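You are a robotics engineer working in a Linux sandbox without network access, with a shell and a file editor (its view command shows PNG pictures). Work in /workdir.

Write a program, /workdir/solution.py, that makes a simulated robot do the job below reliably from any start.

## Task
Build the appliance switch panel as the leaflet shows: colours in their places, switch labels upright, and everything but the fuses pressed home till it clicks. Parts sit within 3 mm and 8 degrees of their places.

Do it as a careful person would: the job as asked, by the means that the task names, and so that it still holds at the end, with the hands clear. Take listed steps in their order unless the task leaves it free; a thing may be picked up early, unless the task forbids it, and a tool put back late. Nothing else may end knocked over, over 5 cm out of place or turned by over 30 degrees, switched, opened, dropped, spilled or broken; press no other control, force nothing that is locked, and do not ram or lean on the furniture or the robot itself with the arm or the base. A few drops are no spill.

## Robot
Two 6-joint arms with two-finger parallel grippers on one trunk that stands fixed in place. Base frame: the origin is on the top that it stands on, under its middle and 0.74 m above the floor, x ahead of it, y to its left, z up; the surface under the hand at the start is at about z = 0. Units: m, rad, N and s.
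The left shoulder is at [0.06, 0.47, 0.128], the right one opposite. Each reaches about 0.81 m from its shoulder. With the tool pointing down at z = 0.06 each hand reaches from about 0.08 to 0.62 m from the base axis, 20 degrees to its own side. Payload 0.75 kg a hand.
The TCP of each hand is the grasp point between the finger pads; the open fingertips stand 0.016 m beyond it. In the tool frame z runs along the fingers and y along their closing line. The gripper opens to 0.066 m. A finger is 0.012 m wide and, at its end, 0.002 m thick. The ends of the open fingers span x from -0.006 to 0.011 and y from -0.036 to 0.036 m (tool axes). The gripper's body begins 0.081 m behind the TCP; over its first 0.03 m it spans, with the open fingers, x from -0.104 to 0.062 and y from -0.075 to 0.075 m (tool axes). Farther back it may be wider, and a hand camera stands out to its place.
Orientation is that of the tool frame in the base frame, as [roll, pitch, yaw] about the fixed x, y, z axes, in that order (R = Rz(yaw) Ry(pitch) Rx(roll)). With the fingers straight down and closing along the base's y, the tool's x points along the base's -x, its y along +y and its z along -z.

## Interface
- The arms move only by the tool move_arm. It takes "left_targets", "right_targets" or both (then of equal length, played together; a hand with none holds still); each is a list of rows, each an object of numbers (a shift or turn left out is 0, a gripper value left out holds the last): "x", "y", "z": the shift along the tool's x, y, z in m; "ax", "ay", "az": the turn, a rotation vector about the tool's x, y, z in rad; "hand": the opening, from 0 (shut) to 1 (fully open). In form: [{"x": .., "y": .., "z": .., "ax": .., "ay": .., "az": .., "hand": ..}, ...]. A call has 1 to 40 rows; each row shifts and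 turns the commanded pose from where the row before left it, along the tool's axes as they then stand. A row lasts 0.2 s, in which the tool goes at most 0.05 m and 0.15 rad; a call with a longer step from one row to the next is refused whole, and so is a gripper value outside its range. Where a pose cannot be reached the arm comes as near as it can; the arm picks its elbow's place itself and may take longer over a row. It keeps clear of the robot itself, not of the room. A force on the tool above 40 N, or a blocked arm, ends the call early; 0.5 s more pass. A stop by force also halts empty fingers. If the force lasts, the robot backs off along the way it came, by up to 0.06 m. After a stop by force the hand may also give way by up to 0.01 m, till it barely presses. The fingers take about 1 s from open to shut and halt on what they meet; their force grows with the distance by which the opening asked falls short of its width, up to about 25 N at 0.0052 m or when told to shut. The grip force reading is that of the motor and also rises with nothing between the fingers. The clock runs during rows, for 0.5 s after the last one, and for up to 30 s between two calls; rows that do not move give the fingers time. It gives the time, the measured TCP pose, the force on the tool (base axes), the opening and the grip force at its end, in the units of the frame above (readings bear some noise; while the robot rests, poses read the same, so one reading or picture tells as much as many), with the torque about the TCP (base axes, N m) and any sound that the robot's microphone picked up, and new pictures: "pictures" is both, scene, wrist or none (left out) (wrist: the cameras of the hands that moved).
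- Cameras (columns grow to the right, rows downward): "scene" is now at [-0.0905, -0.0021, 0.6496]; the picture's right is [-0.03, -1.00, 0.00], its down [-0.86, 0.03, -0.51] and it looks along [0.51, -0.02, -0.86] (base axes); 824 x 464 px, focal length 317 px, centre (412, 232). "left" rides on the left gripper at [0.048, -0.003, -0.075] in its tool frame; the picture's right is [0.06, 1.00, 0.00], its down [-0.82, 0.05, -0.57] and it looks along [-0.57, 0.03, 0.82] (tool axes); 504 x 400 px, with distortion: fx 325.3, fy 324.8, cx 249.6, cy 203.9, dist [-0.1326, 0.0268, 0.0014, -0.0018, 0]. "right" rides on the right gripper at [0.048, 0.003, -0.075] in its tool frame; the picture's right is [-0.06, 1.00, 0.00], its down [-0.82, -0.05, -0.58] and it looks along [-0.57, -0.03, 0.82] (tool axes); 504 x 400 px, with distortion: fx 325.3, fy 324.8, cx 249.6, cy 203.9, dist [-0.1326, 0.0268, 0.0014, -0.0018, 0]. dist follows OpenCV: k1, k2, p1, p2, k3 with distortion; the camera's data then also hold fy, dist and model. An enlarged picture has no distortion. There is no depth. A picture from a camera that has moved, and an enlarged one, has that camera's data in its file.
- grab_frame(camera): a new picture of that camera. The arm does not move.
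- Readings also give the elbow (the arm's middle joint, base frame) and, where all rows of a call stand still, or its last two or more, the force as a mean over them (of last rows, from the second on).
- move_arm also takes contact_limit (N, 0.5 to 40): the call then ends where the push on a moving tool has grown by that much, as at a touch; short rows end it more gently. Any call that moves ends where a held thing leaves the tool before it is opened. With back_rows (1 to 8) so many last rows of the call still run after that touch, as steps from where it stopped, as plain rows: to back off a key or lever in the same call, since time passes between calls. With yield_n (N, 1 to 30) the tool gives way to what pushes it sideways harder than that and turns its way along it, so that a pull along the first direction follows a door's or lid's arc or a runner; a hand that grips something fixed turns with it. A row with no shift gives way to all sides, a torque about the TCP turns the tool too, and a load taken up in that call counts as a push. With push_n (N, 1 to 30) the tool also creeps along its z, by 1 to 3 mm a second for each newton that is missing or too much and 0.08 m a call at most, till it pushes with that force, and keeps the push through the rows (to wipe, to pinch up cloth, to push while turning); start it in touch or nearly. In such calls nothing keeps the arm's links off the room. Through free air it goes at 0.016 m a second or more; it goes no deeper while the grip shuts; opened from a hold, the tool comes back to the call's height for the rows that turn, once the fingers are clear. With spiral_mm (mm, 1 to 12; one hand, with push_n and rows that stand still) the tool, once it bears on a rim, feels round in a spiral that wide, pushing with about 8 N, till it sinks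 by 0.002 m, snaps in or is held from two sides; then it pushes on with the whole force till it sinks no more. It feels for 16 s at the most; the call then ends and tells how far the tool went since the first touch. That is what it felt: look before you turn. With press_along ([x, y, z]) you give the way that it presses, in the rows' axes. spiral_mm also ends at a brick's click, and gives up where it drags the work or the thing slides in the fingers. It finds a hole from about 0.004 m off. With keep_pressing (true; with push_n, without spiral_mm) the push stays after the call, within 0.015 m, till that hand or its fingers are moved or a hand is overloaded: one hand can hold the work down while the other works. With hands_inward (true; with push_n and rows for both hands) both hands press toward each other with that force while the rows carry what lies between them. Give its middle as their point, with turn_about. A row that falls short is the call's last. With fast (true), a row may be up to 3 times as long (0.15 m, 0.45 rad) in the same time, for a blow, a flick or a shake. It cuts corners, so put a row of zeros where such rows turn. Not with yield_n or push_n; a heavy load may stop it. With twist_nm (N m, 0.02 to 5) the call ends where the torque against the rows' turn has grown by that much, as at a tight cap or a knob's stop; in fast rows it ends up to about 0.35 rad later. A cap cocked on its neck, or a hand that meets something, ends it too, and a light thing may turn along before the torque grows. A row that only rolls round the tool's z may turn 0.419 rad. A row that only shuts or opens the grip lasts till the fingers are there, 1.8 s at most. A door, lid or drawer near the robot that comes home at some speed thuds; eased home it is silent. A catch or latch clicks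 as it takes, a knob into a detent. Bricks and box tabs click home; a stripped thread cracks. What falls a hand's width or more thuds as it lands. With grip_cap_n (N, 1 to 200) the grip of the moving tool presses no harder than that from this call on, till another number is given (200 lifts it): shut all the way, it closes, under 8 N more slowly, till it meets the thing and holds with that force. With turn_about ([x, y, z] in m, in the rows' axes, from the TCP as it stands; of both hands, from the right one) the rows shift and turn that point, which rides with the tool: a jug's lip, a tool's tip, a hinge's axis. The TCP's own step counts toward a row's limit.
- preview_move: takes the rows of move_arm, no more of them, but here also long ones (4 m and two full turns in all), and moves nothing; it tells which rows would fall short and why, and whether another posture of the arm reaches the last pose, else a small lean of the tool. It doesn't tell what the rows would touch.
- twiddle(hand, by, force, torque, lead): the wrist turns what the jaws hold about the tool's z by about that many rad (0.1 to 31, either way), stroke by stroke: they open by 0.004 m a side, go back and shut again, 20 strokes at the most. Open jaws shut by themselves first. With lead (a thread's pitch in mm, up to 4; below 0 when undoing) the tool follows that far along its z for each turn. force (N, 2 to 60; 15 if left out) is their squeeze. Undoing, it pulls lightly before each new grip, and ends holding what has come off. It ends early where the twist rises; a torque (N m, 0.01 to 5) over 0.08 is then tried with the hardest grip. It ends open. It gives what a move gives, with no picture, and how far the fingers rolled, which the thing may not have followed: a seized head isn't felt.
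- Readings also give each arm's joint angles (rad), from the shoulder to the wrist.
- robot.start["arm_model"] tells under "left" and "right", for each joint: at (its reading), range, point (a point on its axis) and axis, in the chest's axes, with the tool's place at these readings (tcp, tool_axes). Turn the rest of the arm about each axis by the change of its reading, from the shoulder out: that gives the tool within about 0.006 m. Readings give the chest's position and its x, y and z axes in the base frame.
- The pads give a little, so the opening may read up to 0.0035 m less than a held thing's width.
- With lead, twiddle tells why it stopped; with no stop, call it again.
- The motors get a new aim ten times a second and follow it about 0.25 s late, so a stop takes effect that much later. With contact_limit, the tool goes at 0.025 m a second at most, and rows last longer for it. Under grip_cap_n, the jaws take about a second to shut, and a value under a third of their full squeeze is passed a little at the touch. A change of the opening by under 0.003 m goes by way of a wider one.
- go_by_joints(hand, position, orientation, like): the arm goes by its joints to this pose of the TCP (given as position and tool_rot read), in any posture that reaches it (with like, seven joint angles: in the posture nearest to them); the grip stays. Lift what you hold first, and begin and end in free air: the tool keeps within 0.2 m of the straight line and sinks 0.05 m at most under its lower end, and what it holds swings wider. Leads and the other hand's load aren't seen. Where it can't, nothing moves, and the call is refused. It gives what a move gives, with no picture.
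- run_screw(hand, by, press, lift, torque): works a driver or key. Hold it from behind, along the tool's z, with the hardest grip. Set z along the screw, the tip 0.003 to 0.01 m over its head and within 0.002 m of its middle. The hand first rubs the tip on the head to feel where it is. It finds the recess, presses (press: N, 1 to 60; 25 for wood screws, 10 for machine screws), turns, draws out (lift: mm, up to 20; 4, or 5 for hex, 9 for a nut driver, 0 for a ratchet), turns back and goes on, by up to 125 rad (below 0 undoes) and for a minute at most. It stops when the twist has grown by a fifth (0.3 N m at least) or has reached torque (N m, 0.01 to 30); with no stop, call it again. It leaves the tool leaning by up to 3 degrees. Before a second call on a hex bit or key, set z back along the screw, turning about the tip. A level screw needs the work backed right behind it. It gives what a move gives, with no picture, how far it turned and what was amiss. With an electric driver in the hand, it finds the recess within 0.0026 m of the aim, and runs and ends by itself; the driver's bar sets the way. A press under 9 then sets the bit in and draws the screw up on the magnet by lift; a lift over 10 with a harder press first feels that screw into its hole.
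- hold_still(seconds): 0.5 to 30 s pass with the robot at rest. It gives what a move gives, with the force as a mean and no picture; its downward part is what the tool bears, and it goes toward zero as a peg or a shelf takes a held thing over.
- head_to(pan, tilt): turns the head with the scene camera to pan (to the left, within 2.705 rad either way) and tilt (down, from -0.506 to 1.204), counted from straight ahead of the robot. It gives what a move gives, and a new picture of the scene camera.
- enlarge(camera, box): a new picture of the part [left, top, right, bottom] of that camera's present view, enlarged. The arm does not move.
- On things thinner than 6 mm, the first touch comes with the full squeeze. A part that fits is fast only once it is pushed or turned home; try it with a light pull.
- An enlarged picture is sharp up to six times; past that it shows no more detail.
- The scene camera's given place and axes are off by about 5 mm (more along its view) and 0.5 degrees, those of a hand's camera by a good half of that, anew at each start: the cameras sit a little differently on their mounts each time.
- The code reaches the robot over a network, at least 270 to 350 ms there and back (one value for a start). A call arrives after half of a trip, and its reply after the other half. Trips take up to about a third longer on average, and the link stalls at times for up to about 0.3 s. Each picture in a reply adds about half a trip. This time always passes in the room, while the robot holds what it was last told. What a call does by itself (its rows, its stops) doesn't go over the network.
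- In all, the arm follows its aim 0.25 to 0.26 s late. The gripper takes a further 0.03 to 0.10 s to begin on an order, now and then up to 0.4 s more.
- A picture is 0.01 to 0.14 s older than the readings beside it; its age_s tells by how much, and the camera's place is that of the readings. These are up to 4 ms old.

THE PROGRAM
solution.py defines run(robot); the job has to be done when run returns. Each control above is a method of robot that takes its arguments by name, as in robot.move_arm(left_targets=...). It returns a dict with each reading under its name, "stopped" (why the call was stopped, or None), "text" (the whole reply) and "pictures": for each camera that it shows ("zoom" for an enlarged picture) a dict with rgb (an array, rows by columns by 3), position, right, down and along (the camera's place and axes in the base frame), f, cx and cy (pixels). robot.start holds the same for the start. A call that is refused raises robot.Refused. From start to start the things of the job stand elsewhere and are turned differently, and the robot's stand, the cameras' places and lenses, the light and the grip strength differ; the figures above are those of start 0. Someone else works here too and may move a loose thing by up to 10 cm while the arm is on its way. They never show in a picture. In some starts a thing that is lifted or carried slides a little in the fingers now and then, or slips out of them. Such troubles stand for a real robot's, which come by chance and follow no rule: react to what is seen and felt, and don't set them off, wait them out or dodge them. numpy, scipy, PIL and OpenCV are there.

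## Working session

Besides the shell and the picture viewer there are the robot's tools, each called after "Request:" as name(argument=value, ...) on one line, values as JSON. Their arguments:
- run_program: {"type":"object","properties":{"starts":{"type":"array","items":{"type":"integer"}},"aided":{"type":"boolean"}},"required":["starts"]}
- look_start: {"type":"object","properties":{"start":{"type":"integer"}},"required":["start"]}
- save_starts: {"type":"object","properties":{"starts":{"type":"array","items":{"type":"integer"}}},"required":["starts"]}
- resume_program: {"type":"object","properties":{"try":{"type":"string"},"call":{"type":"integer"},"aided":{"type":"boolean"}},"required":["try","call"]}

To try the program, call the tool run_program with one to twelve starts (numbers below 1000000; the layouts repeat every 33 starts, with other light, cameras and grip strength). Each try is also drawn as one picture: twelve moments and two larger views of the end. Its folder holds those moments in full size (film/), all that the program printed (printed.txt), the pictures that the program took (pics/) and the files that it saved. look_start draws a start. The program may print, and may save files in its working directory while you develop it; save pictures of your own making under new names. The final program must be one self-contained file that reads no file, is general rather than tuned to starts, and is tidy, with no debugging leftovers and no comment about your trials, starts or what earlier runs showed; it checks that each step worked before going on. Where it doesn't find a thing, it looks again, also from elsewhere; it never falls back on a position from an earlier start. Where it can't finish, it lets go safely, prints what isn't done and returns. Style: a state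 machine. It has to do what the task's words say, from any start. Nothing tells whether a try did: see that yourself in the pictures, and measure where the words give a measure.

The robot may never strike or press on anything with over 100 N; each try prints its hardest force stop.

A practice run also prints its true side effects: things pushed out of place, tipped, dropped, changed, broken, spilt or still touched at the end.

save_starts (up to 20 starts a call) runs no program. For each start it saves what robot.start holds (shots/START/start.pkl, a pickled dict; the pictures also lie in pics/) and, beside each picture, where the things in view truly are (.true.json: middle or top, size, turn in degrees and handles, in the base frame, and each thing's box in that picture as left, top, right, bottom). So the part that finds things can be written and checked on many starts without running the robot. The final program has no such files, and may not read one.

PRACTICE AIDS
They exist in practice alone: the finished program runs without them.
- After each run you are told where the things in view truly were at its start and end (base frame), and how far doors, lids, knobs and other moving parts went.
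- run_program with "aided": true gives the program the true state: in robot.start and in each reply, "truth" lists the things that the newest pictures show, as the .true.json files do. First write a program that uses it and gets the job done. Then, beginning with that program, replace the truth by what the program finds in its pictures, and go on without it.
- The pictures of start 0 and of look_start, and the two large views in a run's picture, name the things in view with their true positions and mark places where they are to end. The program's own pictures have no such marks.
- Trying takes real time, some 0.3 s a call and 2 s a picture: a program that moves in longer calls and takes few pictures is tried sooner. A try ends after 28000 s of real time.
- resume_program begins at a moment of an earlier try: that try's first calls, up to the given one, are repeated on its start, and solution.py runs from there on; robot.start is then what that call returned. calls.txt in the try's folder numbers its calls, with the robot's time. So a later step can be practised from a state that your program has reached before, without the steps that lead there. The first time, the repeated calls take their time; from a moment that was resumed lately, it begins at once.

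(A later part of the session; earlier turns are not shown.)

```bash
cd /workdir; cat src/h_station.py src/i_plan.py
```

```text
# ---------------------------------------------------------------- looking and moving about

CLEAR = 0.155
ARM_NOISE = np.linalg.inv(belief(0.6 * MM, 0.15 * DEG))
LENS_NOISE = np.linalg.inv(belief(0.2 * MM, 0.15 * DEG))
JOINT_LOW = np.array([-2.9, -1.6, 0.56, -1.3, 0.25, -2.85])
JOINT_HIGH = np.array([2.9, 1.15, 2.9, 1.3, 2.05, 2.85])


def joints_for(arm, tool):
    """The joints for a tool frame, if they keep well within their ranges."""
    joints = solve_joints(arm.shoulder, tool)
    return joints if joints is not None and ((joints > JOINT_LOW) & (joints < JOINT_HIGH)).all() else None


def viewpoint(arm, target, yaw, tilt, distance, angle=25 * DEG):
    """The tool frame that shows the target from that far, at this angle off the fingers' direction."""
    rot = tool_rot(yaw, tilt)
    return pose(target - rot @ (arm.mount[:3, 3] + distance * np.array([-math.sin(angle), 0, math.cos(angle)])), rot)


def raised(arm, tool, height):
    """The tool frame lifted to this height, and drawn toward the shoulder where the arm is too short for that."""
    out = shifted(tool, EZ * max(height - tool[2, 3], 0))
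    inward = unit((arm.shoulder - tool[:3, 3]) * (1, 1, 0))
    while norm(out[:3, 3] - HAND * out[:3, 2] - arm.shoulder) > 0.597:
        out = shifted(out, 3 * MM * inward)
    return out


def pixel_reach(view, frame, trust):
    """How far in the picture a frame this well known may lie from where it is expected."""
    spread = np.linalg.inv(trust)[:3, :3]
    side = view.frame[:3, :2]
    return 3 * math.sqrt(np.trace(side.T @ spread @ side) / 2) * view.focal[0] / norm(frame[:3, 3] - view.eye)


def clearance(points, things, limit=30 * MM):
    """How far each point, in an array of any shape, lies from the table and the things."""
    flat = points.reshape(-1, 3)
    out = np.minimum(flat[:, 2] + 5 * MM, limit)
    for shape, frame in things:
        radius = np.linalg.norm(np.vstack(shape.corners), axis=1).max() + limit
        near = np.flatnonzero((np.abs(flat[:, 0] - frame[0, 3]) < radius) & (np.abs(flat[:, 1] - frame[1, 3]) < radius))
        out[near] = np.minimum(out[near], shape.distance(carry(inverse(frame), flat[near]), limit))
    return out.reshape(points.shape[:-1])


def hand_room(tools, opening, things, lifts=(0,)):
    """For each tool frame, lifted by each of the lifts, the least clearance of the fingers and of the body."""
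    tools = np.array(tools).reshape(-1, 4, 4)
    rooms = []
    for points in hand_points(opening):
        placed = points @ tools[:, :3, :3].transpose(0, 2, 1) + tools[:, None, :3, 3]
        rooms.append(np.min([clearance(placed + EZ * lift, things).min(1) for lift in lifts], axis=0))
    return rooms


def spot_shape(view, shape, starts, height):
    """Looks for a fixed thing that stands level at this height, near any of the starts."""
    tried = sorted((slide(view, shape, start, (), 24) for start in starts), key=lambda t: -t[0])
    fits = []
    for _, frame in tried[:6]:
        x, y, z = view.on_level(view.project(frame[:3, 3]), height)[0]
        fits.append(search([view], shape, flat_pose(x, y, z, heading(frame)), belief((0.02, 0.02, 0.003), (0.004, 0.01, 0.1)),
                           8, rolls=np.arange(-3, 4, 3) * DEG, keep=1))
    return max(fits, key=lambda fit: fit.share)


class Station:
    """Both arms, the cameras, the panel as far as it is built and what lies round it."""

    def __init__(self, robot):
        self.link = Link(robot)
        self.calibration = Calibration()
        self.arms = [Arm(self.link, self.calibration, side) for side in SIDES]
        self.panel = housing_shape()
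        self.fixtures, self.parts, self.clutter = {}, [], []
        self.overview = None

    def housing(self):
        return self.calibration.housing()

    def fixed_things(self):
        return [(self.panel, self.housing()), *MAST, *self.arms[0].foot(), *self.arms[1].foot()]

    def obstacles(self, without=None):
        return (self.fixed_things() + list(self.fixtures.values()) + self.clutter
                + [(part.kind.shape, part.frame) for part in self.parts if part is not without])

    # moving

    def route(self, arm, goal, pace=0.04):
        """Up, across and down to the goal."""
        start = arm.tool()
        rises = [raised(arm, frame, min(frame[2, 3] + 0.05, CLEAR)) for frame in (start, goal)]
        stops = [start, raised(arm, start, CLEAR), raised(arm, goal, CLEAR), goal]
        for k, rise, end in ((3, rises[1], stops[2]), (1, rises[0], stops[1])):
            if norm((end - rise)[:2, 3]) > 5 * MM:
                stops.insert(k, rise)
        frames = []
        for start, end in zip(stops, stops[1:]):
            if norm(gap(start, end)) > 1 * MM:
                frames += arm.glide(start, end, pace, around=min(start[2, 3], end[2, 3]) > CLEAR - 1 * MM)
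        return frames or [goal]

    def travel(self, arm, goal, pace=0.04, **options):
        for other in self.arms:
            if other is not arm:
                self.park(other)
        arm.rebase()
        return arm.follow(self.route(arm, goal, pace), **options)

    def park(self, arm):
        yaw = math.copysign(35 * DEG, arm.shoulder[1])
        spot = pose(arm.shoulder + np.array([0.27 * math.cos(yaw), 0.27 * math.sin(yaw), 0.09]), tool_rot(yaw))
        for _ in range(3):
            arm.rebase()
            if norm(gap(arm.tool(), spot)[:3]) > 0.04:
                arm.follow(self.route(arm, spot, 0.05))

    # calibrating

    def scene_view(self, picture):
        return View(picture, self.calibration.scene(camera_frame(picture)))

    def zoom(self, box):
        return self.link.call("enlarge", camera="scene", box=[float(edge) for edge in box])["pictures"]["zoom"]

    def find_housing(self, tilt):
        """Finds the housing with the scene camera, and learns from it how that camera sits."""
        cal = self.calibration
        self.overview = self.link.call("head_to", pan=0.0, tilt=tilt)["pictures"]["scene"]
        view = self.scene_view(self.overview)
        starts = [flat_pose(x, y, DECK * MM, yaw * DEG) for x in (0.2, 0.28, 0.36, 0.44)
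                  for y in np.arange(-0.24, 0.25, 0.08) for yaw in (-5, 0, 5)]
        rough = spot_shape(view, self.panel, starts, DECK * MM)
        if rough.share < 0.5:
            return False
        cal.state[36:38] = rough.frame[:2, 3]
        middle = view.project(rough.frame[:3, 3])[0]
        picture = self.zoom(np.r_[middle - view.size / 7, middle + view.size / 7])
        view, given = self.scene_view(picture), camera_frame(picture)
        frame, slopes, trust = cal.expect(
            lambda state: view.frame @ inverse(cal.scene(given, state)) @ cal.housing(state), LENS_NOISE)
        fit = search([view], self.panel, rough.frame, trust, 16)
        if fit.share > 0.6:
            cal.learn(frame, slopes, fit, LENS_NOISE)
        return fit.share > 0.6

    def find_fixtures(self):
        """Finds the leaflet and the fuse rack, which the hands must keep clear of."""
        view, (x, y, _) = self.scene_view(self.overview), self.housing()[:3, 3]
        for name, shape, xs, ys, yaws in (
                ("leaflet", leaflet_shape(), (0.15, 0.25, 0.35, 0.45), np.arange(-0.3, 0.31, 0.1), (-6, -3, 0, 3, 6)),
                ("fuse rack", fuse_rack_shape(), (0.02, 0.1, 0.18), (-0.3, -0.23), (0,))):
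            fit = spot_shape(view, shape, [flat_pose(x + a, y + b, 0, c * DEG) for a, b, c in product(xs, ys, yaws)], 0.0)
            if fit.share > 0.5:
                self.fixtures[name] = (shape, flat_pose(*fit.frame[:2, 3], 0, heading(fit.frame)))

    def see_fingers(self, arm, view):
        """Learns from the fingertips in a view how the camera sits on the hand."""
        cal = self.calibration
        frame, slopes, trust = cal.expect(lambda state: view.frame @ inverse(cal.mount(arm, state)), LENS_NOISE)
        reach, shape = pixel_reach(view, frame, trust), finger_shape(arm.opening())
        fit = search([view], shape, frame, trust, max(reach, 6), depths=np.arange(-14, 15, 2) * MM if reach > 12 else (0,))
        if fit.share > 0.6:
            cal.learn(frame, slopes, fit, LENS_NOISE)
        return fit.share > 0.6

    def see_panel(self, arm, view, hiding=()):
        """Finds the panel in a hand's view and learns from it; returns its frame as the arm now reckons, or None."""
        cal, joints = self.calibration, arm.joints()
        frame, slopes, trust = cal.expect(lambda state: view.frame @ inverse(
            cal.tool(arm, joints, state) @ cal.mount(arm, state)) @ cal.housing(state), ARM_NOISE)
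        reach = pixel_reach(view, frame, trust)
        blockers, wide = [(*thing, 1 * MM) for thing in (arm.jaws(), *hiding)], reach > 16
        fit = search([view], self.panel, frame, trust / 4, max(reach, 8), blockers, keep=3 if wide else 1,
                     rolls=np.arange(-4, 5, 2) * DEG if wide else (0,), depths=(-12 * MM, 0, 12 * MM) if wide else (0,))
        if fit.share < 0.55:
            return None
        seen = inverse(view.frame) @ fit.frame
        cal.learn(frame, slopes, fit, ARM_NOISE)
        view.frame = arm.tool() @ cal.mount(arm)
        return view.frame @ seen

    def calibrate(self, arm):
        """Shows the hand's camera its fingers and the housing; tells whether it saw enough of both."""
        sign = -math.copysign(1, arm.shoulder[1])
        bare = pose(arm.shoulder + (0.27, 0, 0.02), tool_rot(0, -10 * DEG))
        fingers = sum(self.see_fingers(arm, self.travel(arm, bare, hand=opening, still=4, picture=True))
                      for opening in (0.055, 0.036, 0.016))
        panels = 0
        for yaw, tilt, distance in ((60, 10, 0.24), (90, 25, 0.19), (135, 10, 0.2), (90, -5, 0.2), (20, 5, 0.2),
                                    (-20, -5, 0.2), (60, 30, 0.2), (90, 10, 0.17)):
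            goal = raised(arm, viewpoint(arm, self.housing()[:3, 3], sign * yaw * DEG, tilt * DEG, distance), 0.11)
            if hand_room(goal, OPEN, self.obstacles())[1][0] > 25 * MM:
                panels += self.see_panel(arm, self.travel(arm, goal, hand=OPEN, still=1, picture=True)) is not None
        return fingers >= 2 and panels >= 3

    # surveying

    def bench_view(self):
        """The bench as the scene camera shows it, put together from enlarged pieces."""
        plain = self.scene_view(self.overview)
        width, height = plain.size
        rows = plain.project([(BENCH[1, 0], 0, 0.04), (BENCH[0, 0] + 0.02, 0, 0)])[:, 1]
        tall = min(max(np.ptp(rows) / 2, height / 3 + 1), height / 2)
        wide, zoom = tall * width / height, height / tall
        top = np.clip(rows.mean() - tall, 0, height - 2 * tall)
        whole = dict(self.overview, f=self.overview["f"] * zoom, cx=self.overview["cx"] * zoom,
                     cy=(self.overview["cy"] - top) * zoom, rgb=np.zeros((2 * height, round(width * zoom), 3), np.uint8))
        for upper, left in product((top, top + tall), np.linspace(0, width - wide, 3)):
            piece = self.zoom((left, upper, left + wide, upper + tall))
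            scale = whole["f"] / piece["f"]
            place = [(scale, 0, whole["cx"] - 0.5 - scale * (piece["cx"] - 0.5)),
                     (0, scale, whole["cy"] - 0.5 - scale * (piece["cy"] - 0.5))]
            size = whole["rgb"].shape[1::-1]
            covered = cv2.warpAffine(np.ones((height, width), np.uint8), np.array(place), size, flags=cv2.INTER_NEAREST)
            pasted = cv2.warpAffine(np.ascontiguousarray(piece["rgb"]), np.array(place), size, borderMode=cv2.BORDER_REPLICATE)
            whole["rgb"][covered > 0] = pasted[covered > 0]
        return self.scene_view(whole)

    def finder(self, view, hiding):
        return Finder(view, list(self.fixtures.values()), self.fixed_things() + hiding)

    def survey(self, wanted):
        """Looks over the bench with both arms out of the way."""
        for arm in self.arms:
            self.park(arm)
        finder = self.finder(self.bench_view(), self.arms[0].limbs() + self.arms[1].limbs())
        self.parts = finder.find(self.parts, wanted)
        racked = [part.middle() for part in self.parts if part.kind in YOKES and part.middle()[2] > RACK_TOP * MM]
        if racked and "yoke rack" not in self.fixtures:
            self.fixtures["yoke rack"] = (yoke_rack_shape(), flat_pose(*np.mean(racked, axis=0)[:2]))
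            finder.free &= ~finder.view.outline([self.fixtures["yoke rack"]], 3)
        self.clutter = finder.clutter()

    def hand_survey(self, arm, view, spot, wanted):
        """Looks over the bench round a spot with a hand's camera."""
        finder = self.finder(view, [arm.jaws()])
        far = [part for part in self.parts if norm(part.middle() - spot) > 0.1]
        finder.free &= view.outline([(block_shape(220, 0, 45), pose(spot))])
        for part in far:
            finder.claim(part)
        near = [part for part in self.parts if part not in far]
        self.parts = far + finder.find(near, wanted - Counter((part.kind, part.colour) for part in far))
# ---------------------------------------------------------------- choosing arm and grip

TILTS = np.arange(-30, 41, 5) * DEG
RISE = 45 * MM
OVER_HOME = 4 * MM
RELAY_COST = 3.0
BENCH_BEND, PANEL_BEND = 0.62, 0.85


@dataclass(eq=False)
class Grip:
    """A way to hold a part: the tool's frame in the part's, the width there and what speaks against it."""

    tool: np.ndarray
    width: float
    cost: float


@dataclass(eq=False)
class Move:
    """One lift of a part from its frame to a goal, which is a step's slot or else a spot on the bench."""

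    arm: Arm
    part: Part
    grip: Grip
    frame: np.ndarray
    opening: float
    goal: np.ndarray
    step: Step
    cost: float


def grips(kind):
    """The grips from above; round parts are turned by their twins."""
    found = []
    for side, width in enumerate(kind.widths):
        yaws = () if width is None else (90, -90) if kind.period > math.pi else (90,)
        for yaw, tilt, shift in product(yaws, TILTS, (0, -22, 22, -44, 44) if kind.long else (0,)):
            rot = tool_rot((yaw - 90 * side) * DEG, tilt)
            depth = (kind.hold - kind.floor - 5 * abs(math.sin(tilt))) / math.cos(tilt)
            tool = pose((EZ * kind.hold + EY * shift) * MM - rot @ (TIP - EZ * depth * MM), rot)
            found.append(Grip(tool, width * MM, ((tilt / DEG - 5) / 24) ** 2 + (shift / 45) ** 2))
    return found


def strain(arm, tool, bent):
    """What speaks against a tool frame for this arm: being folded up, or stretched out near the least elbow angle."""
    joints = joints_for(arm, tool)
    if joints is None or joints[2] < bent or joints_for(arm, shifted(tool, EZ * RISE)) is None:
        return math.inf
    return (max(0, bent + 0.4 - joints[2]) / 0.3) ** 2 + (max(0, joints[2] - 2.5) / 0.4) ** 2 + 0.05 * joints[5] ** 2


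def pose_costs(arm, tools, openings, things, bent):
    """For each tool frame its cost with the best of the openings, and that opening."""
    costs = np.array([strain(arm, tool, bent) for tool in tools])
    chosen, able = np.zeros(len(tools)), np.flatnonzero(np.isfinite(costs))
    if len(able):
        tightness = []
        for rank, opening in enumerate(openings):
            fingers, body = hand_room(np.array(tools)[able], opening, things, (0, RISE / 2))
            tight = 0.5 * rank + (np.maximum(0, 6 * MM - fingers) / (3 * MM)) ** 2 + ((30 * MM - body) / (15 * MM)) ** 2
            tightness.append(np.where((fingers > 1.5 * MM) & (body > 6 * MM), tight, math.inf))
        costs[able] += np.min(tightness, axis=0)
        chosen[able] = np.array(openings)[np.argmin(tightness, axis=0)]
    return costs, chosen


class Planner:
    """Finds the cheapest way for a part into its slot, if need be by way of a spot on the bench."""

    def __init__(self, station):
        self.station, self.refused = station, []
        self.grips = {}

    def options(self, kind, frame, things, rooms, bent, ways):
        """For each arm and grip at this frame of a part: the cost, the twin of the frame to use and the opening."""
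        ways = ways or self.grips.setdefault(kind, grips(kind))
        twins, table = np.array([frame @ twin for twin in kind.twins()]), {}
        for arm, width in product(self.station.arms, {grip.width for grip in ways}):
            alike = [grip for grip in ways if grip.width == width]
            tools = [twin @ grip.tool for grip in alike for twin in twins]
            costs, openings = pose_costs(arm, tools, [min(width + room, OPEN) for room in rooms], things, bent)
            for side, tool, penalty in self.refused:
                if side == arm.side:
                    costs += penalty * (np.abs(np.array(tools) - tool)[:, :3] < (0.3, 0.3, 0.3, 0.02)).all((1, 2))
            for grip, row, opening in zip(alike, costs.reshape(len(alike), -1), openings.reshape(len(alike), -1)):
                if np.isfinite(row.min()):
                    table[arm, grip] = (row.min(), twins[row.argmin()], opening[row.argmin()])
        return table

    def refuse(self, arm, tool, penalty=math.inf):
        """Speaks against tool frames like this one from now on."""
        self.refused.append((arm.side, tool, min(penalty, 1e3)))

    def bench_options(self, part, frame, ways=None):
        return self.options(part.kind, frame, self.station.obstacles(part), (15 * MM, 8 * MM), BENCH_BEND, ways)

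    def slot_options(self, step):
        frame = shifted(self.station.housing() @ step.slot, EZ * OVER_HOME)
        table = self.options(step.kind, frame, self.station.obstacles(), (4 * MM,), PANEL_BEND, None)
        return {key: value for key, value in table.items() if key[1].width == step.kind.widths[0] * MM}

    def spots(self, part):
        """Free frames for the part on the bench between the arms."""
        grid = np.array([(x, y, 4 * MM) for x in np.arange(0.1, 0.56, 0.015) for y in np.arange(-0.36, 0.37, 0.015)])
        things = self.station.obstacles(part)
        room = np.min([shape.distance(carry(inverse(frame), grid), 0.09) for shape, frame in things], axis=0)
        far = np.max([np.linalg.norm((grid - arm.shoulder)[:, :2], axis=1) for arm in self.station.arms], axis=0)
        merit = np.where(room > min(part.kind.size[:2]) / 2 + 18 * MM, 2 * room - np.maximum(far, 0.55), -math.inf)
        outline = part.kind.corners[:, None] + np.linspace(0, 1, 9)[:, None] * (part.kind.corners * (0, -2, 0))[:, None]
        for _ in range(6):
            if np.isfinite(merit.max()):
                x, y, _ = best = grid[merit.argmax()]
                merit[np.linalg.norm(grid - best, axis=1) < 0.07] = -math.inf
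                frames = [flat_pose(x, y, 0, yaw) for yaw in part.kind.turns(30 * DEG)]
                yield from (frame for frame in frames if all(
                    shape.distance(carry(inverse(place) @ frame, outline.reshape(-1, 3)), 0.02).min() > 12 * MM
                    for shape, place in things))

    def plan(self, part, step):
        """The first move of the cheapest way, or None."""
        def best(sources, targets, goal_step=None, extra=0.0):
            moves = [Move(arm, part, grip, *sources[arm, grip][1:], targets[arm, grip][1], goal_step,
                          grip.cost + sources[arm, grip][0] + targets[arm, grip][0] + extra)
                     for arm, grip in sources if (arm, grip) in targets]
            return min(moves, key=lambda move: move.cost, default=None)

        here, there = self.bench_options(part, part.frame), self.slot_options(step)
        chosen = best(here, there, step)
        if not here or not there:
            return None
        least = sum(min(cost + key[1].cost for key, (cost, _, _) in table.items()) for table in (here, there))
        for frame in self.spots(part):
            if chosen and chosen.cost < least + RELAY_COST + 0.7:
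                break
            between = self.bench_options(part, frame)
            second = best(between, there)
            first = best(here, between, None, second.cost + RELAY_COST) if second else None
            if first and (chosen is None or first.cost < chosen.cost):
                chosen = first
        return chosen if chosen and chosen.cost < 1e3 else None

    def aside(self, move, held):
        """The best frame on the bench for setting down the part as it now sits in the hand, or None."""
        grip, options = Grip(inverse(held), move.grip.width, 0.0), []
        for frame in self.spots(move.part):
            cost, twin, _ = self.bench_options(move.part, frame, [grip]).get((move.arm, grip), (math.inf, None, None))
            options.append((cost + 0.05 * len(options), twin))
        return min(options, key=lambda option: option[0], default=(0, None))[1]

    def lookout(self, spot):
        """An arm and a tool frame from which its camera sees a spot on the bench, or None."""
        station, ways = self.station, []
        around = carry(inverse(station.housing()), spot + np.array(list(product((-0.015, 0.02), (-0.04, 0.04), (0.005,)))))
        for arm, yaw, tilt in product(station.arms, np.arange(0, 360, 30) * DEG, (-25 * DEG, -10 * DEG, 10 * DEG, 30 * DEG)):
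            tool = viewpoint(arm, spot, yaw, tilt, 0.26, 20 * DEG)
            joints = joints_for(arm, tool)
            if joints is not None and tool[2, 3] > 0.1:
                eye = carry(inverse(station.housing()), (tool @ arm.mount)[:3, 3])
                cost = 5 * station.panel.hides(eye, around, 0).mean() + abs(tilt) + abs(joints[2] - 1.7) + 0.2 * abs(joints[5])
                ways.append((cost, arm, tool))
        for _, arm, tool in sorted(ways, key=lambda way: way[0]):
            if min(room[0] for room in hand_room(tool, OPEN, station.obstacles())) > 20 * MM:
                return arm, tool
        return None
```

```bash
cd /workdir; cat src/d_parts.py src/f_finder.py; cat dev/hooks.py dev/sm.py dev/build.py
```

```text
# ---------------------------------------------------------------- the kit and its surroundings, in mm

SLOTS = (45, 15, -15, -45)
ROW = 37
DECK = 52
RACK_TOP = 14
RIM = ((0, 1), (1, 0))


def housing_shape():
    """The origin is the middle of the deck."""
    shape = Shape(3.0)
    shape.rect((0, 0, 0), (142, 176), RIM)
    shape.box((142, 176), -41, 0)
    shape.rect((0, 0, -41), (180, 220), RIM, weight=0.5)
    shape.box((180, 220), -DECK, -41)
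    shape.box((22, 16), -36, -14, at=(0, -95))
    for x in (-ROW, ROW):
        shape.rect((x, 0, 0), (36, 120), bright=1)
    for y in SLOTS:
        shape.rect((0, y, 0), (9.2, 27.2), bright=-1, weight=2)
    shape.spacing = 1.5
    for x, y, width in ((ROW, 68, 8), (ROW, -68, 5.4), (9 - ROW, 68, 5.4), (9 - ROW, -68, 8)):
        shape.tier(width, 0, 11, None, 1.5, weight=0.3, at=(x, y))
    return shape


def yoke_shape(fused):
    shape = Shape(2.0)
    shape.tier((46, 150), 0, 8)
    for y in SLOTS:
        if fused:
            shape.ring((0, y, 8), 18.2)
        else:
            shape.rect((0, y, 8), (32.6, 20.6))
        shape.rect((-21.1, y, 8), (3.6, 22))
    for y in (68, -68):
        shape.ring((0 if fused else 9, y, 8), 8.7 if (y > 0) == fused else 6.2)
    return shape


def cover_shape(fused):
    shape = Shape(2.0)
    shape.tier((52, 156), 0, 13)
    for y in SLOTS:
        if fused:
            shape.ring((0, y, 13), 22.6, bright=1)
        else:
            shape.rect((0, y, 13), (32.9, 23.1), bright=1)
    return shape


def barrel_shape():
    shape = Shape(1.0)
    shape.tier(18, 0, 22, 1.3, None)
    shape.tier(26, 22, 24, 0.4, 0.4)
    shape.tier(21, 24, 36, None, 0.8)
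    shape.tier(16, 36, 41, None, 0.75)
    shape.ring((0, 0, 40.2), 10.8, ((-0.7, 0.7), (-0.7, 0.7)), bright=1)
    shape.ring((0, 0, 41), 12.4, ((0, 1), (-0.7, 0.7)))
    return shape


def switch_shape():
    """The white bar on the rocker lies toward +x."""
    shape = Shape(1.0)
    shape.tier((32.1, 20), 0, 22, 0.5, None)
    shape.tier((38, 25), 22, 24)
    shape.tier((32.2, 22.1), 24, 35, None, 0.6)
    rocker = pose((0, 0, 38.1), turn(-EY * 5.7 * DEG))
    shape.rect(rocker[:3, 3], (26.2, 17), RIM, rot=rocker[:3, :3])
    shape.rect(carry(rocker, EX * 9.6), (4, 15), bright=-1, weight=2, rot=rocker[:3, :3])
    shape.solid(carry(rocker, list(product((-13.1, 13.1), (-8.5, 8.5), (0, -6)))))
    return shape


def fuse_shape():
    shape = Shape(0.8)
    shape.tier(10, 0, 7.3, 0.85, None, weight=0.5)
    shape.tier(10, 7.3, 31, None, None)
    shape.tier(10, 31, 38, None, 0.85)
    for z in (7.3, 31):
        shape.ring((0, 0, z), 10, ((1, 0), (1, 0)))
    return shape


def cap_shape():
    shape = Shape(1.0)
    shape.tier(22, 0, 20, 0.0, 1.0)
    return shape


def fuse_rack_shape():
    shape = Shape(2.0)
    shape.tier((28, 168), 0, 19)
    for y in (-63, -21, 21, 63):
        shape.ring((0, y, 19), 10.7, bright=1)
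    return shape


def yoke_rack_shape():
    shape = Shape(2.0)
    shape.box((150, 104), 0, 5)
    for y in (-30, 30):
        shape.box((150, 12), 0, RACK_TOP - 0.5, at=(0, y))
    return shape


def leaflet_shape():
    """The origin is the middle of the leaflet's lower edge; it leans toward +x."""
    shape, slope = Shape(8.0), turn(-EY * 58 * DEG)
    shape.rect(slope @ EX * 153, (306, 425), bright=-1, rot=slope)
    shape.solid([(x, y, z) for x, z in ((0, 0), (162.2, 259.5), (170, 259.5), (170, 0)) for y in (-212.5, 212.5)])
    return shape


def block_shape(size, low, high):
    shape = Shape(1e3)
    shape.tier(size, low, high, None, None)
    return shape


def finger_shape(opening):
    """The outline of the fingertips in the tool's frame; opening in m."""
    shape = Shape(0.8)
    for sign in (1, -1):
        front, back, outer, flank, heel = (np.array([x, sign * (opening / MM / 2 + y), z]) for x, y, z in (
            (8.67, -0.13, 16), (-1.22, -0.2, 16), (8.67, 1.5, 16), (13.09, 12.05, -7), (-12.83, 3.03, -16.2)))
        shape.line(front, back, EX, EX, bright=EZ, count=12)
        shape.line(front, outer, EX, EX, bright=EZ, count=3)
        shape.line(outer, flank, EX, EX, bright=EZ, count=24)
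        shape.line(back, heel, EX, EX, bright=-EX, count=24)
    return shape


def jaw_shape(opening):
    """What the fingers and their carriages hide, in the tool's frame; opening in m."""
    shape, half = Shape(1.0), opening / MM / 2
    sections = (((8.7, -1.2), (-0.1, 1.5), 16), ((23.3, -28.6), (7.4, 36.4), -60))
    for sign in (1, -1):
        shape.solid([(x, sign * (half + y), z) for xs, ys, z in sections for x in xs for y in ys])
        shape.box((44, 80), -70, -37, at=(-1, sign * (half + 45)))
    return shape


def hand_points(opening):
    """Points on the outside of the hand in the tool's frame: those of the fingers, then those of the body."""
    fingers = []
    for z in (16, 10, 3, -5, -14, -24, -36, -50, -64):
        back, front = np.interp(-z, (-16, 16, 50), (-4, -14, -26)), np.interp(-z, (-16, 16, 50), (10, 16, 24))
        outer = np.interp(-z, (-16, 7, 30), (2, 12.5, 20))
        fingers += [(x, sign * (opening / MM / 2 + y), z) for sign in (1, -1) for y in (0, outer)
                    for x in np.linspace(back, front, 4)]
    body = list(product((-25, 25), np.linspace(-75, 75, 7), (-81, -111)))
    body += product((38, 62), (-12, 12), (-66, -88))
    body += product((-104, -80, -55), (-24, 24), (-100, -150))
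    body += product((-32, 32), (-36, 36), (-135, -170, -200, -235))
    return np.array(fingers) * MM, np.array(body) * MM
# ---------------------------------------------------------------- finding loose parts in a picture

TINTS = {"table": (0, 0), "plain": (-0.19, 0.28), "blue": (-0.61, 0.73), "green": (-0.85, -0.27),
         "yellow": (0.0, -1.0), "orange": (0.58, -0.58), "red": (0.9, 0.07), "brown": (0.19, -0.1)}
TINT = {name: index for index, name in enumerate(TINTS)}
BENCH = np.array([(-0.03, -0.70), (0.76, 0.58)])
GOOD = 0.6


def on_bench(points):
    return ((points[..., :2] > BENCH[0]) & (points[..., :2] < BENCH[1])).all(-1)


def rest_poses(kind, fallen):
    """The ways in which a part may lie with its middle over the origin."""
    if fallen:
        return []
    return [np.eye(4)] + ([pose(EZ * RACK_TOP * MM)] if kind in YOKES else [])


class Finder:
    """Finds parts in one view by their colour against the table's, and by their edges."""

    def __init__(self, view, fixtures, hiding=()):
        self.view, self.blockers = view, [(shape, frame, 1 * MM) for shape, frame in hiding]
        width, height = view.size
        grid = np.mgrid[0:height + 8:8, 0:width + 8:8][::-1].transpose(1, 2, 0)
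        bench = on_bench(view.on_level(grid.reshape(-1, 2), 0.0)).reshape(grid.shape[:2])
        self.hidden = view.outline(hiding, 2)
        self.free = bench.repeat(8, 0).repeat(8, 1)[:height, :width] & ~view.outline(fixtures, 3) & ~grown(self.hidden, 1)
        logs = np.log(view.soft + 6)
        sample = logs[::3, ::3][self.free[::3, ::3]] if self.free[::3, ::3].sum() > 300 else logs.reshape(-1, 3)
        self.light = logs[..., 1] - np.median(sample[:, 1])
        self.chroma = logs[..., ::2] - logs[..., 1:2] - np.median(sample[:, ::2] - sample[:, 1:2], axis=0)
        self.tint = np.argmin([((self.chroma - np.float32(tint)) ** 2).sum(2) for tint in TINTS.values()], axis=0)
        self.tint[(self.tint == TINT["table"]) & (self.light < -1.1)] = TINT["plain"]
        self.tint[(self.tint == TINT["brown"]) & (self.light > -0.15)] = TINT["table"]

    def visible(self, part):
        """The share of a part that this view should show."""
        points = carry(part.frame, part.kind.corners)
        pixels = self.view.project(points)
        inside = self.view.inside(pixels) & ((points - self.view.eye) @ self.view.frame[:3, 2] > 0.02)
        u, v = pixels[inside].astype(int).T
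        return (~self.hidden[v, u]).sum() / len(points)

    def fuse_colour(self, frame):
        axis = carry(frame, np.outer(np.linspace(10, 28, 19) * MM, EZ))
        sight = unit(self.view.eye - axis[0])
        facing = unit(sight - frame[:3, 2] * (sight @ frame[:3, 2]))
        side = np.cross(frame[:3, 2], facing)
        pixels = self.view.project(np.vstack([axis + (4.5 * facing + k * side) * MM for k in (-2, 0, 2)]))
        u, v = np.round(pixels[self.view.inside(pixels)]).astype(int).T
        u, v = u[~self.hidden[v, u]], v[~self.hidden[v, u]]
        if len(u) < 9:
            return None
        darker = self.light[v, u] <= np.percentile(self.light[v, u], 60)
        red, blue = np.median(self.chroma[v, u][darker], axis=0)
        return "red" if red > 0.45 else "black" if blue - red > 0.1 else "brown"

    def judge(self, kind, colour, fit, view, window):
        """A part for this fit, scored by its edges and by how well its colour fills its outline."""
        inside = view.outline([(kind.shape, fit.frame)])
        seen = ~self.hidden[window]
        core, halo = grown(inside, -1) & seen, grown(inside, 4) & ~grown(inside, 2) & seen & self.free[window]
        if core.sum() < 12 or fit.count < 12:
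            return Part(kind, colour, fit.frame)
        match, light = self.tint[window] == TINT.get(colour, TINT["plain"]), self.light[window]
        if kind is FUSE:
            match = (self.tint[window] == TINT["plain"]) & (light > -0.5)
        elif kind is CAP:
            match = match & (light < -0.2)
        elif kind.long:
            match = match & ((light > 0.15) == (kind in COVERS))
        wanted = 0.15 if kind is FUSE else 0.45 if kind.long else 0.7
        fill, spill = min(match[core].mean() / wanted, 1), match[halo].sum() / (halo.sum() + 10)
        colour = self.fuse_colour(fit.frame) if kind is FUSE else colour
        return Part(kind, colour, fit.frame, fit.share * fill * (1 - 0.7 * spill))

    def fit(self, kind, colour, starts, reach, lift=1 * MM, tip=0.3 * DEG):
        """The best part near these frames; reach, lift and tip tell how far off they may be."""
        middle = carry(starts[0], kind.centre)
        scale = self.view.scale(middle)
        view, window = self.view.crop(self.view.project(middle)[0], (norm(kind.size) * 0.7 + reach) * scale + 12)
        tried = sorted(((*slide(view, kind.shape, start, self.blockers, max(reach * scale, 4)), start)
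                        for start in starts), key=lambda t: -t[0])
        parts = []
        for _, slid, start in tried[:3]:
            middle = carry(start, kind.centre)
            frame = shifted(start, view.on_level(view.project(carry(slid, kind.centre)), middle[2])[0] - middle)
            fit = refine([view], kind.shape, frame, belief((0.02, 0.02, lift), (tip, tip, 10 * DEG)), None, self.blockers)
            parts.append(self.judge(kind, colour, fit, view, window))
        return max(parts, key=lambda part: part.score)

    def claim(self, part):
        self.free &= ~self.view.outline([(part.kind.shape, part.frame)], 3)

    def blobs(self):
        """Patches that aren't table and aren't accounted for, the largest first: area, tint and pixels."""
        found = []
        for name in list(TINTS)[1:]:
            mask = grown(grown((self.tint == TINT[name]) & self.free, -1), 1)
            count, labels, stats, middles = cv2.connectedComponentsWithStats(mask.astype(np.uint8))
            for k in range(1, count):
                left, top, width, height, size = stats[k]
                area = size / self.view.scale(self.view.on_level(middles[k], 0.02)[0]) ** 2 / MM ** 2
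                if area > 25:
                    rows, columns = np.nonzero(labels[top:top + height, left:left + width] == k)
                    found.append((area, name, np.column_stack([columns + left, rows + top])))
        return sorted(found, key=lambda blob: -blob[0])

    def clutter(self):
        """Blocks that stand for the larger blobs which no part explains."""
        blocks = []
        for area, tint, pixels in self.blobs():
            if area > 250 and tint != "brown":
                height = min(1.1 * math.sqrt(area), 70)
                middle, size, yaw = cv2.minAreaRect(np.float32(self.view.on_level(pixels, height / 2 * MM)[:, :2] / MM))
                if min(size) > 9:
                    blocks.append((block_shape(size, 0, height), flat_pose(*np.array(middle) * MM, 0, yaw * DEG)))
        return blocks

    def explain(self, area, tint, pixels, wanted, fallen):
        """The best of the wanted parts for a blob."""
        if tint in CIRCUITS:
            options = [(SWITCH, tint), (BARREL, tint)] if area > 150 else []
        else:
            options = [(FUSE, None)] if area < 1200 else []
            options += [(CAP, "black")] if 100 < area < 3000 and tint == "plain" else []
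            options += [(kind, "grey" if kind in YOKES else "white") for kind in YOKES + COVERS
                        if 1500 < area < 25000 and tint == "plain"]
        parts = []
        for kind, colour in options:
            if not any(count > 0 and k is kind and colour in (c, None) for (k, c), count in wanted.items()):
                continue
            for rest in rest_poses(kind, fallen):
                spots = self.view.on_level(pixels, carry(rest, kind.centre)[2])
                x, y, _ = spots.mean(0)
                reach = np.ptp(spots, axis=0).max() * 0.25 + (16 if kind is FUSE else 6) * MM
                yaws = kind.turns(5 * DEG if kind.long else 15 * DEG) if lean(rest) < 0.1 else np.arange(24) * 15 * DEG
                parts.append(self.fit(kind, colour, [flat_pose(x, y, 0, yaw) @ rest for yaw in yaws], reach))
        return max(parts, key=lambda part: part.score, default=None)

    def find(self, known, wanted):
        """The known parts that are still there or out of view, and those of the wanted that are new."""
        parts = []
        for part in known:
            visible = self.visible(part)
            seen = self.fit(part.kind, part.colour, [part.frame], 8 * MM) if visible > 0.3 else None
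            if seen and seen.score > GOOD - 0.1 and visible > 0.7:
                part.frame, part.score = seen.frame, seen.score
            elif visible > 0.7:
                continue
            parts.append(part)
            self.claim(part)
        wanted = wanted - Counter((part.kind, part.colour) for part in parts)
        for fallen in (False, False, True):
            for area, tint, pixels in self.blobs():
                if self.free[pixels[:, 1], pixels[:, 0]].mean() > 0.9:
                    part = self.explain(area, tint, pixels, wanted, fallen)
                    if part and part.score > GOOD and all(norm(part.middle() - p.middle()) > 9 * MM for p in parts):
                        parts.append(part)
                        wanted[part.kind, part.colour] -= 1
                        self.claim(part)
        return parts
# ---- dev hooks
import pickle, time, os, json, traceback
np.set_printoptions(linewidth=200,suppress=True,precision=1)
U=np.array([1e3,1e3,1e3,1/DEG,1/DEG,1/DEG])
class _Dev: n=0; log=[]; fits=[]; depth=0; out=None; shapes={}; events=[]; job=None; infit=False; state=''
def say(*a):
    if _Dev.out is None: _Dev.out=open('log.txt','w',buffering=1)
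    print(f'[{_Dev.n}]',*a,file=_Dev.out)
_call=Link.call
def _hcall(self,control,**kw):
    r=_call(self,control,**kw); _Dev.n+=1
    d={k:v for k,v in r.items() if k not in('pictures','text','truth')}; d['pics']={c:{k:v for k,v in p.items() if k!='rgb'} for c,p in (r.get('pictures') or {}).items()}
    for c,p in (r.get('pictures') or {}).items():
        p['name']=f'{_Dev.n:04d}_{c}'
        if c!='zoom': cv2.imwrite('p'+p['name']+'.jpg',np.ascontiguousarray(p['rgb'])[:,:,::-1],[cv2.IMWRITE_JPEG_QUALITY,97,cv2.IMWRITE_JPEG_SAMPLING_FACTOR,cv2.IMWRITE_JPEG_SAMPLING_FACTOR_444])
    d['call']=control; d['kw']=kw; d['n']=_Dev.n; _Dev.log.append(d)
    known=('time','left_','right_','chest','head','left joints allow','right joints allow','truth','scene','left:','right:','zoom','stops so far','taken','every row')
    extra=[l for l in r['text'].split('\n') if l.strip() and not l.startswith(known)]
    if extra and control!='enlarge': say('   !!',' | '.join(extra)[:260])
    return r
Link.call=_hcall
_vinit=View.__init__
def _hview(self,picture,frame):
    _vinit(self,picture,frame); self.name=picture.get('name','start'); self.meta={k:v for k,v in picture.items() if k!='rgb'}
View.__init__=_hview
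_bv=Station.bench_view
def _hbv(self):
    v=_bv(self); v.name=f'{_Dev.n:04d}_bench'; cv2.imwrite('p'+v.name+'.jpg',v.rgb[:,:,::-1],[cv2.IMWRITE_JPEG_QUALITY,95,cv2.IMWRITE_JPEG_SAMPLING_FACTOR,cv2.IMWRITE_JPEG_SAMPLING_FACTOR_444])
    _Dev.events.append(dict(n=_Dev.n,what='bench',view=(v.name,v.meta,v.frame),cal=self.calibration.state.copy(),joints=[a.joints() for a in self.arms],fixtures={k:f for k,(s,f) in self.fixtures.items()},
        known=[(p.kind.name,p.colour,p.frame) for p in self.parts],built=[str(s) for s in _Dev.job.built])); return v
Station.bench_view=_hbv
def _sh(s):
    key=(len(s.rows),len(s.solids),float(np.abs(s.rows).sum()),float(np.abs(np.vstack(s.corners)).sum()) if s.corners else 0)
    if key not in _Dev.shapes: _Dev.shapes[key]=('SHAPE',{k:(list(v) if isinstance(v,list) else v) for k,v in s.__dict__.items()})
    return _Dev.shapes[key]
def _flat(o):
    if isinstance(o,Shape): return _sh(o)
    if isinstance(o,(list,tuple)): return type(o)(_flat(x) for x in o)
    if isinstance(o,dict): return {k:_flat(v) for k,v in o.items()}
    return o
_last=[None]
def _wrapfit(fn,name):
    def w(views,shape,*a,**k):
        _Dev.depth+=1
        try: f=fn(views,shape,*a,**k)
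        finally: _Dev.depth-=1
        if _Dev.depth==0 and not(name=='refine' and _Dev.infit):
            _last[0]=f; _Dev.fits.append(dict(n=_Dev.n,fn=name,views=[(v.name,v.meta,v.frame) for v in views],shape=_sh(shape),a=_flat(a),k=_flat(k),frame=f.frame,share=f.share,count=f.count))
        return f
    return w
search=_wrapfit(search,'search')
_ff=Finder.fit
def _hff(self,kind,colour,starts,*a,**k):
    _Dev.infit=True; p=_ff(self,kind,colour,starts,*a,**k); _Dev.infit=False; v=self.view
    if 'bench' not in v.name:
        if len(starts)==1 or p.score>GOOD: say('  fit',kind.name,p.colour,'%.2f'%p.score,gap(starts[0],p.frame)*U)
        _Dev.fits.append(dict(n=_Dev.n,fn='fit',views=[(v.name,v.meta,v.frame)],shape=_sh(kind.shape),a=(),k=dict(blockers=_flat(self.blockers[8:9])),frame=p.frame,share=p.score,count=0))
    return p
Finder.fit=_hff
def _state(name):
    fn=getattr(Job,name)
    def w(self):
        _Dev.job=self; _Dev.state=name; t=time.process_time(); nxt=fn(self); m=self.move; x=''
        if name=='plan' and nxt==self.approach:
            T=m.frame@m.grip.tool; G=m.goal@m.grip.tool
            x='== %s %s -> %s | %s tilt %.0f yaw %.0f>%.0f open %.0f cost %.1f at %s'%(m.part.colour,m.part.kind.name,m.step or 'bench %s'%m.goal[:2,3],m.arm.side,math.asin(np.clip(T[:3,2]@turn(EZ*tool_heading(T))[:,0],-1,1))/DEG,tool_heading(T)/DEG,tool_heading(G)/DEG,m.opening*1e3,m.cost,(m.frame[:3,3]*1e3).round())+' elb %.2f %.2f'%(solve_joints(m.arm.shoulder,T)[2],solve_joints(m.arm.shoulder,G)[2])
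        if name in('survey','search'):
            x='%d parts, missing %s, clutter %s'%(len(self.station.parts),[(k.name,c) for k,c in self.missing()],[(f[:2,3]*1e3).round().tolist() for s,f in self.station.clutter])
        if name=='calibrate': x=str(self.station.calibration.state[36:48]*np.r_[U,U])+str({k:(f[:2,3]*1e3).round() for k,(s,f) in self.station.fixtures.items()})
        if name=='grasp': x='opening %.1f'%(m.arm.opening()*1e3)+(' held %s'%(gap(inverse(m.grip.tool),self.held)*U) if nxt!=self.withdraw else '')
        if name=='inspect' and _last[0]: x='share %.2f %s'%(_last[0].share,gap(np.eye(4),inverse(self.home())@_last[0].frame)*U)
        say(name,'>',getattr(nxt,'__name__',None),x,'(%.0fs)'%(time.process_time()-t) if time.process_time()-t>5 else ''); return nxt
    w.__name__=name; setattr(Job,name,w)
for _n in [n for n,f in vars(Job).items() if callable(f) and f.__code__.co_argcount==1 and n not in('run','pending','wanted','missing','stage','__init__','home','offset')]: _state(_n)
refine=_wrapfit(refine,'refine')
_sheld=Job.see_held
def _hheld(self,view,**k):
    h=self.held; n=len(_Dev.fits); r=_sheld(self,view,**k); d=gap(h,self.held)*U; self._hs=' '.join('%.2f'%f['share'] for f in _Dev.fits[n:])
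    if k or not r or norm(d)>1e-6: say('  held',r,self._hs,d)
    return r
Job.see_held=_hheld
_meas=Job.measure
def _hmeas(self,view):
    f=_meas(self,view)
    if f: say('  rel',self._hs,'| %.2f'%_last[0].share,self.offset()*U,'F',np.array(self.move.arm.read('contact_force')).round())
    return f
Job.measure=_hmeas
_creep=Arm.creep
def _hcreep(self,point,shift,twist=0.,rub=0.,**k):
    a=self.tip(); v=_creep(self,point,shift,twist,rub,**k); J=_Dev.job
    say('  creep',np.asarray(shift)*1e3,'rub %.1f'%(rub*1e3) if rub else '','>',(self.tip()-a)*1e3,*(('rel',(J.offset()*U)[[0,1,2,5]]) if _Dev.state=='insert' else ()),'F',np.array(self.read('contact_force')).round()); return v
Arm.creep=_hcreep
_bear=Arm.bear
def _hbear(self,force,**k):
    a=carry(self.tool(),TIP); g=_bear(self,force,**k); say('  bear',(carry(self.tool(),TIP)-a)*1e3,'give %.2f'%(g*1e3),'F',np.array(self.read('contact_force')).round()); return g
Arm.bear=_hbear
def dump():
    pickle.dump(_Dev.log,open('log.pkl','wb')); pickle.dump(_Dev.fits,open('fits.pkl','wb')); pickle.dump(_Dev.events,open('events.pkl','wb'))
def guarded(fn):
    def run(robot):
        try: fn(robot)
        except Exception: say(traceback.format_exc()); print(traceback.format_exc()[-600:])
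        finally: dump()
    return run
# sm.py RUN... : one line per move
import sys,re,glob
for run in sys.argv[1:]:
  for d in sorted(glob.glob(f'/workdir/runs/{run}*')):
    print('#',d.split('/')[-1]); cur=None; n0=0
    def flush():
        if cur: print(cur)
    for l in open(d+'/log.txt'):
        m=re.match(r'\[(\d+)\] (.*)',l)
        if not m: print(l.rstrip()[:150]); continue
        n,t=m.groups()
        if t.startswith('plan > approach'):
            flush(); g=re.search(r'== (\S+) (.*?) -> (.*?) \| (\w)\w+ tilt (\S+)',t); cur=f"{n} {g[1]} {g[2]}{' >bench' if 'bench' in g[3] else ''} {g[4]}{g[5]}:"
        elif cur is None: continue
        elif '!!' in t:
            s=re.search(r'heard: ([\w, ]+)',t)
            if s: cur+=' ['+s[1].strip()+']'
            if 'stopped' in t.lower(): cur+=' [STOP@%s %s]'%(n,re.sub(r'.*[Ss]topped:? ?','',t)[:28])
            if 'out of reach' in t: cur+=' [OOR]'
        elif 'rub' in t: cur+='r'
        elif 'bear' in t: cur+='b'
        elif t.strip().startswith('held'):
            v=[float(x) for x in re.findall(r'-?\d+\.\d*',t.split('[')[-1])]
            if 'False' in t: cur+=' LOST'
            elif max(map(abs,v))>2: cur+=' slid%s'%[round(x) for x in v]
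        else:
            g=re.match(r'(\w+) > (\w+)',t)
            if g:
                normal={('approach','grasp'):'',('grasp','bring'):'',('bring','align'):'',('align','insert'):' I',('insert','release'):'',('release','press'):' P',('press','inspect'):'',('inspect','audit'):' ok',('audit','survey'):'',('survey','plan'):'',('release','inspect'):'',('withdraw','survey'):''}
                cur+=normal.get(g.groups(),' %s>%s'%g.groups())
                if g[1] in('survey','search') and 'missing []' not in t: cur+=' miss'+re.sub(r"[' ]",'',re.search(r'missing (\[.*?\]), cl',t)[1])[:60]
    flush()
import sys,glob
parts=[open(f).read().rstrip('\n')+'\n\n\n' for f in sorted(glob.glob('/workdir/src/*.py'))]
if len(sys.argv)>1: parts+=[open('/workdir/dev/hooks.py').read()]+[open(f).read() for f in sys.argv[1:]]+['\nrun=guarded(run)\n']
src=''.join(parts).rstrip('\n')+'\n'; compile(src,'solution.py','exec'); open('/workdir/solution.py','w').write(src); print(len(src.split('\n')),'lines')
```

```bash
cd /workdir; ls runs | tail -12; nproc; python3 dev/sm.py 014 | cut -c1-200
```

```text
011_start1
011_start10
012_start0
012_start10
013_start1
013_start10
014_start0
014_start1
014_start10
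014_start3
015_start0
015_start2
2
# 014_start0
36 grey switch yoke l5: I [snap]r Pbbbbbb ok
73 grey fuse yoke l15: I P [snap]b ok
102 orange switch l5: I P [snap]b ok
131 blue switch l10: I P [snap]b ok
163 green switch l10: I P [snap] ok
197 yellow switch l10: I Pb [snap]b ok
228 orange barrel l10: I P [snap]b ok
257 blue barrel l20: I P [snap]b ok
288 green barrel r15: I P [snap]b ok
319 yellow barrel l25: I Pb [snap]b ok
349 white switch cover r10: I P [snap]b ok
380 white fuse cover r15: I P [snap]b ok
411 brown fuse r25: I ok
436 black fuse r20: approach>plan
438 brown fuse r15: approach>withdraw survey>search miss[(fuse,black)] search>plan miss[(fuse,black)]
451 red fuse r10: I ok miss[(fuse,black)]
477 brown fuse r15: approach>withdraw survey>search miss[(fuse,black)] search>plan miss[(fuse,black)]
490 brown fuse r10: approach>plan
492 black fuse r20: approach>plan
495 brown fuse r10: approach>plan
497 black fuse r20: I ok
521 brown fuse r-10: I ok
545 black cap l10: I P [snap]b ok
577 black cap l20: I P [snap]b [pop] inspect>pressbbbbbbb inspect>pressbbbbbbbbb inspect>pressbbbbbbbbbb ok
660 black cap r15: I Pbb [snap]b ok
694 black cap r10: approach>plan
695 black cap r10: approach>plan
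696 black cap r5: I Pb [snap]b ok survey>finish finish>None
# 014_start1
36 grey switch yoke r25: slid[-2, 0, -2, 0, 0, 0] I P [snap]b ok
66 grey fuse yoke r35: I P [snap]b ok
96 orange switch l20: I P [snap] ok
127 blue switch r10: I P [snap]b ok
157 green switch r5: I P [snap]b ok
186 yellow switch l35: I Pb [snap]b ok
213 orange barrel r30: grasp>withdraw
229 blue barrel l30: I P [snap]b ok
260 green barrel l36: approach>plan
261 yellow barrel r20: I P [snap]b ok
295 orange barrel l30: I P [snap]b ok
326 green barrel l35: approach>plan
327 green barrel >bench l-11: grasp>set_down set_down>withdraw
348 green barrel r5: grasp>withdraw
366 green barrel r5: grasp>withdraw
381 green barrel r5: I P [snap] ok
409 white switch cover r5: I P [snap]b ok
439 white fuse cover r5: I P [snap]b ok
469 brown fuse r5: I ok
493 black fuse r-10: approach>plan
495 brown fuse r6: I ok survey>search miss[(fuse,black)] search>plan miss[(fuse,black)]
522 red fuse r5: I ok miss[(fuse,black)] plan>search search>plan plan>search search>plan plan>finish finish>None
# 014_start10
36 grey switch yoke r10: I P [snap]b ok
67 grey fuse yoke r20: I P [snap]b ok
97 orange switch l25: I P [snap]b ok
125 blue switch l31: I [pop]rr P [snap, snap]r ok
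157 green switch l39: I Pb [snap]b ok
188 yellow switch r-10: I P [snap]b ok
218 orange barrel l30: I P [snap] ok
248 blue barrel r10: I P [snap]b ok
278 green barrel >bench l5: grasp>set_down set_down>withdraw
299 yellow barrel >bench l5: grasp>set_down set_down>withdraw
320 green barrel r5: I P [snap]b ok
352 yellow barrel r5: I P [snap]b ok
382 white switch cover r-0: approach>plan
383 white fuse cover r0: I P [snap] ok
414 white switch cover r15: [pop, pop] [STOP@421 in row 40 (right hand): the ] [snap, snap, pop] [STOP@424 in row 13 (right hand): the ] [snap, pop] slid[13, 1, 3, 2, 17, -6] align>put_aside put_aside
442 white switch cover r5: I P [snap, snap]b ok
475 brown fuse r5: I ok
500 black fuse r5: I ok
526 brown fuse r5: I slid[2, 0, -2, 0, 2, 0] ok
551 red fuse r5: I ok
576 black cap r5: I Pbb [snap, pop]bbbb inspect>pressbbbbbbbb inspect>pressbbbbbbbbb inspect>pressbbbbbbbbbb ok
666 black cap r5: I P [snap, pop, snap]bbbbbb inspect>pressbbbbbbbb inspect>pressbbbbbbbbb inspect>pressbbbbbbbbbb ok
755 black cap r6: I P [snap]b ok
790 black cap r5: I P [snap]b [pop] inspect>pressbbb [pop]bbbb [snap] ok survey>finish finish>None
# 014_start3
38 grey switch yoke r25: I P [snap]b ok miss[(fuse,black)]
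68 grey fuse yoke r20: I P [snap]b ok miss[(fuse,black)]
100 orange switch l20: approach>withdraw survey>search miss[(fuse,black)] search>plan
112 blue switch l25: I P [snap] ok
143 green switch r26: grasp>withdraw
158 yellow switch l40: I P [snap]b [pop] inspect>pressbbbbbbb inspect>pressbbbbbbbbb inspect>pressbbbbbbbbbb ok
244 orange switch l20: I P [snap, snap]b ok
273 green switch r21: I P [snap]b ok
305 orange barrel l25: I P [snap]b ok
335 blue barrel l30: I P [snap] ok
363 green barrel r5: I Pb [snap]b ok
395 yellow barrel >bench l5: grasp>set_down set_down>withdraw
416 yellow barrel r5: I P [snap]b [pop] inspect>pressbbbbbbbb inspect>pressbbbbbbbbb inspect>pressbbbbbbbbbb ok
499 white switch cover r0: slid[-1, 0, 0, 0, -3, 0] slid[-1, 0, 0, 0, -6, 0] I P [snap]b ok
530 white fuse cover r5: I P [snap, snap]b ok
561 brown fuse r5: I ok
586 black fuse r5: slid[-2, 0, 0, 0, -1, 0] I ok
613 brown fuse r5: I ok
638 red fuse r5: I ok
664 black cap r10: I P [snap]b ok
697 black cap r5: I P [snap, pop]bbbbbb inspect>pressbbbbbbbb inspect>pressbbbbbbbbbb inspect>pressbbbbbbbbbb ok
789 black cap r5: I Pbb [snap]b ok
827 black cap r5: I Pbb [snap]b [pop] inspect>pressbbbbbbbb [pop] [snap] ok survey>finish finish>None
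```

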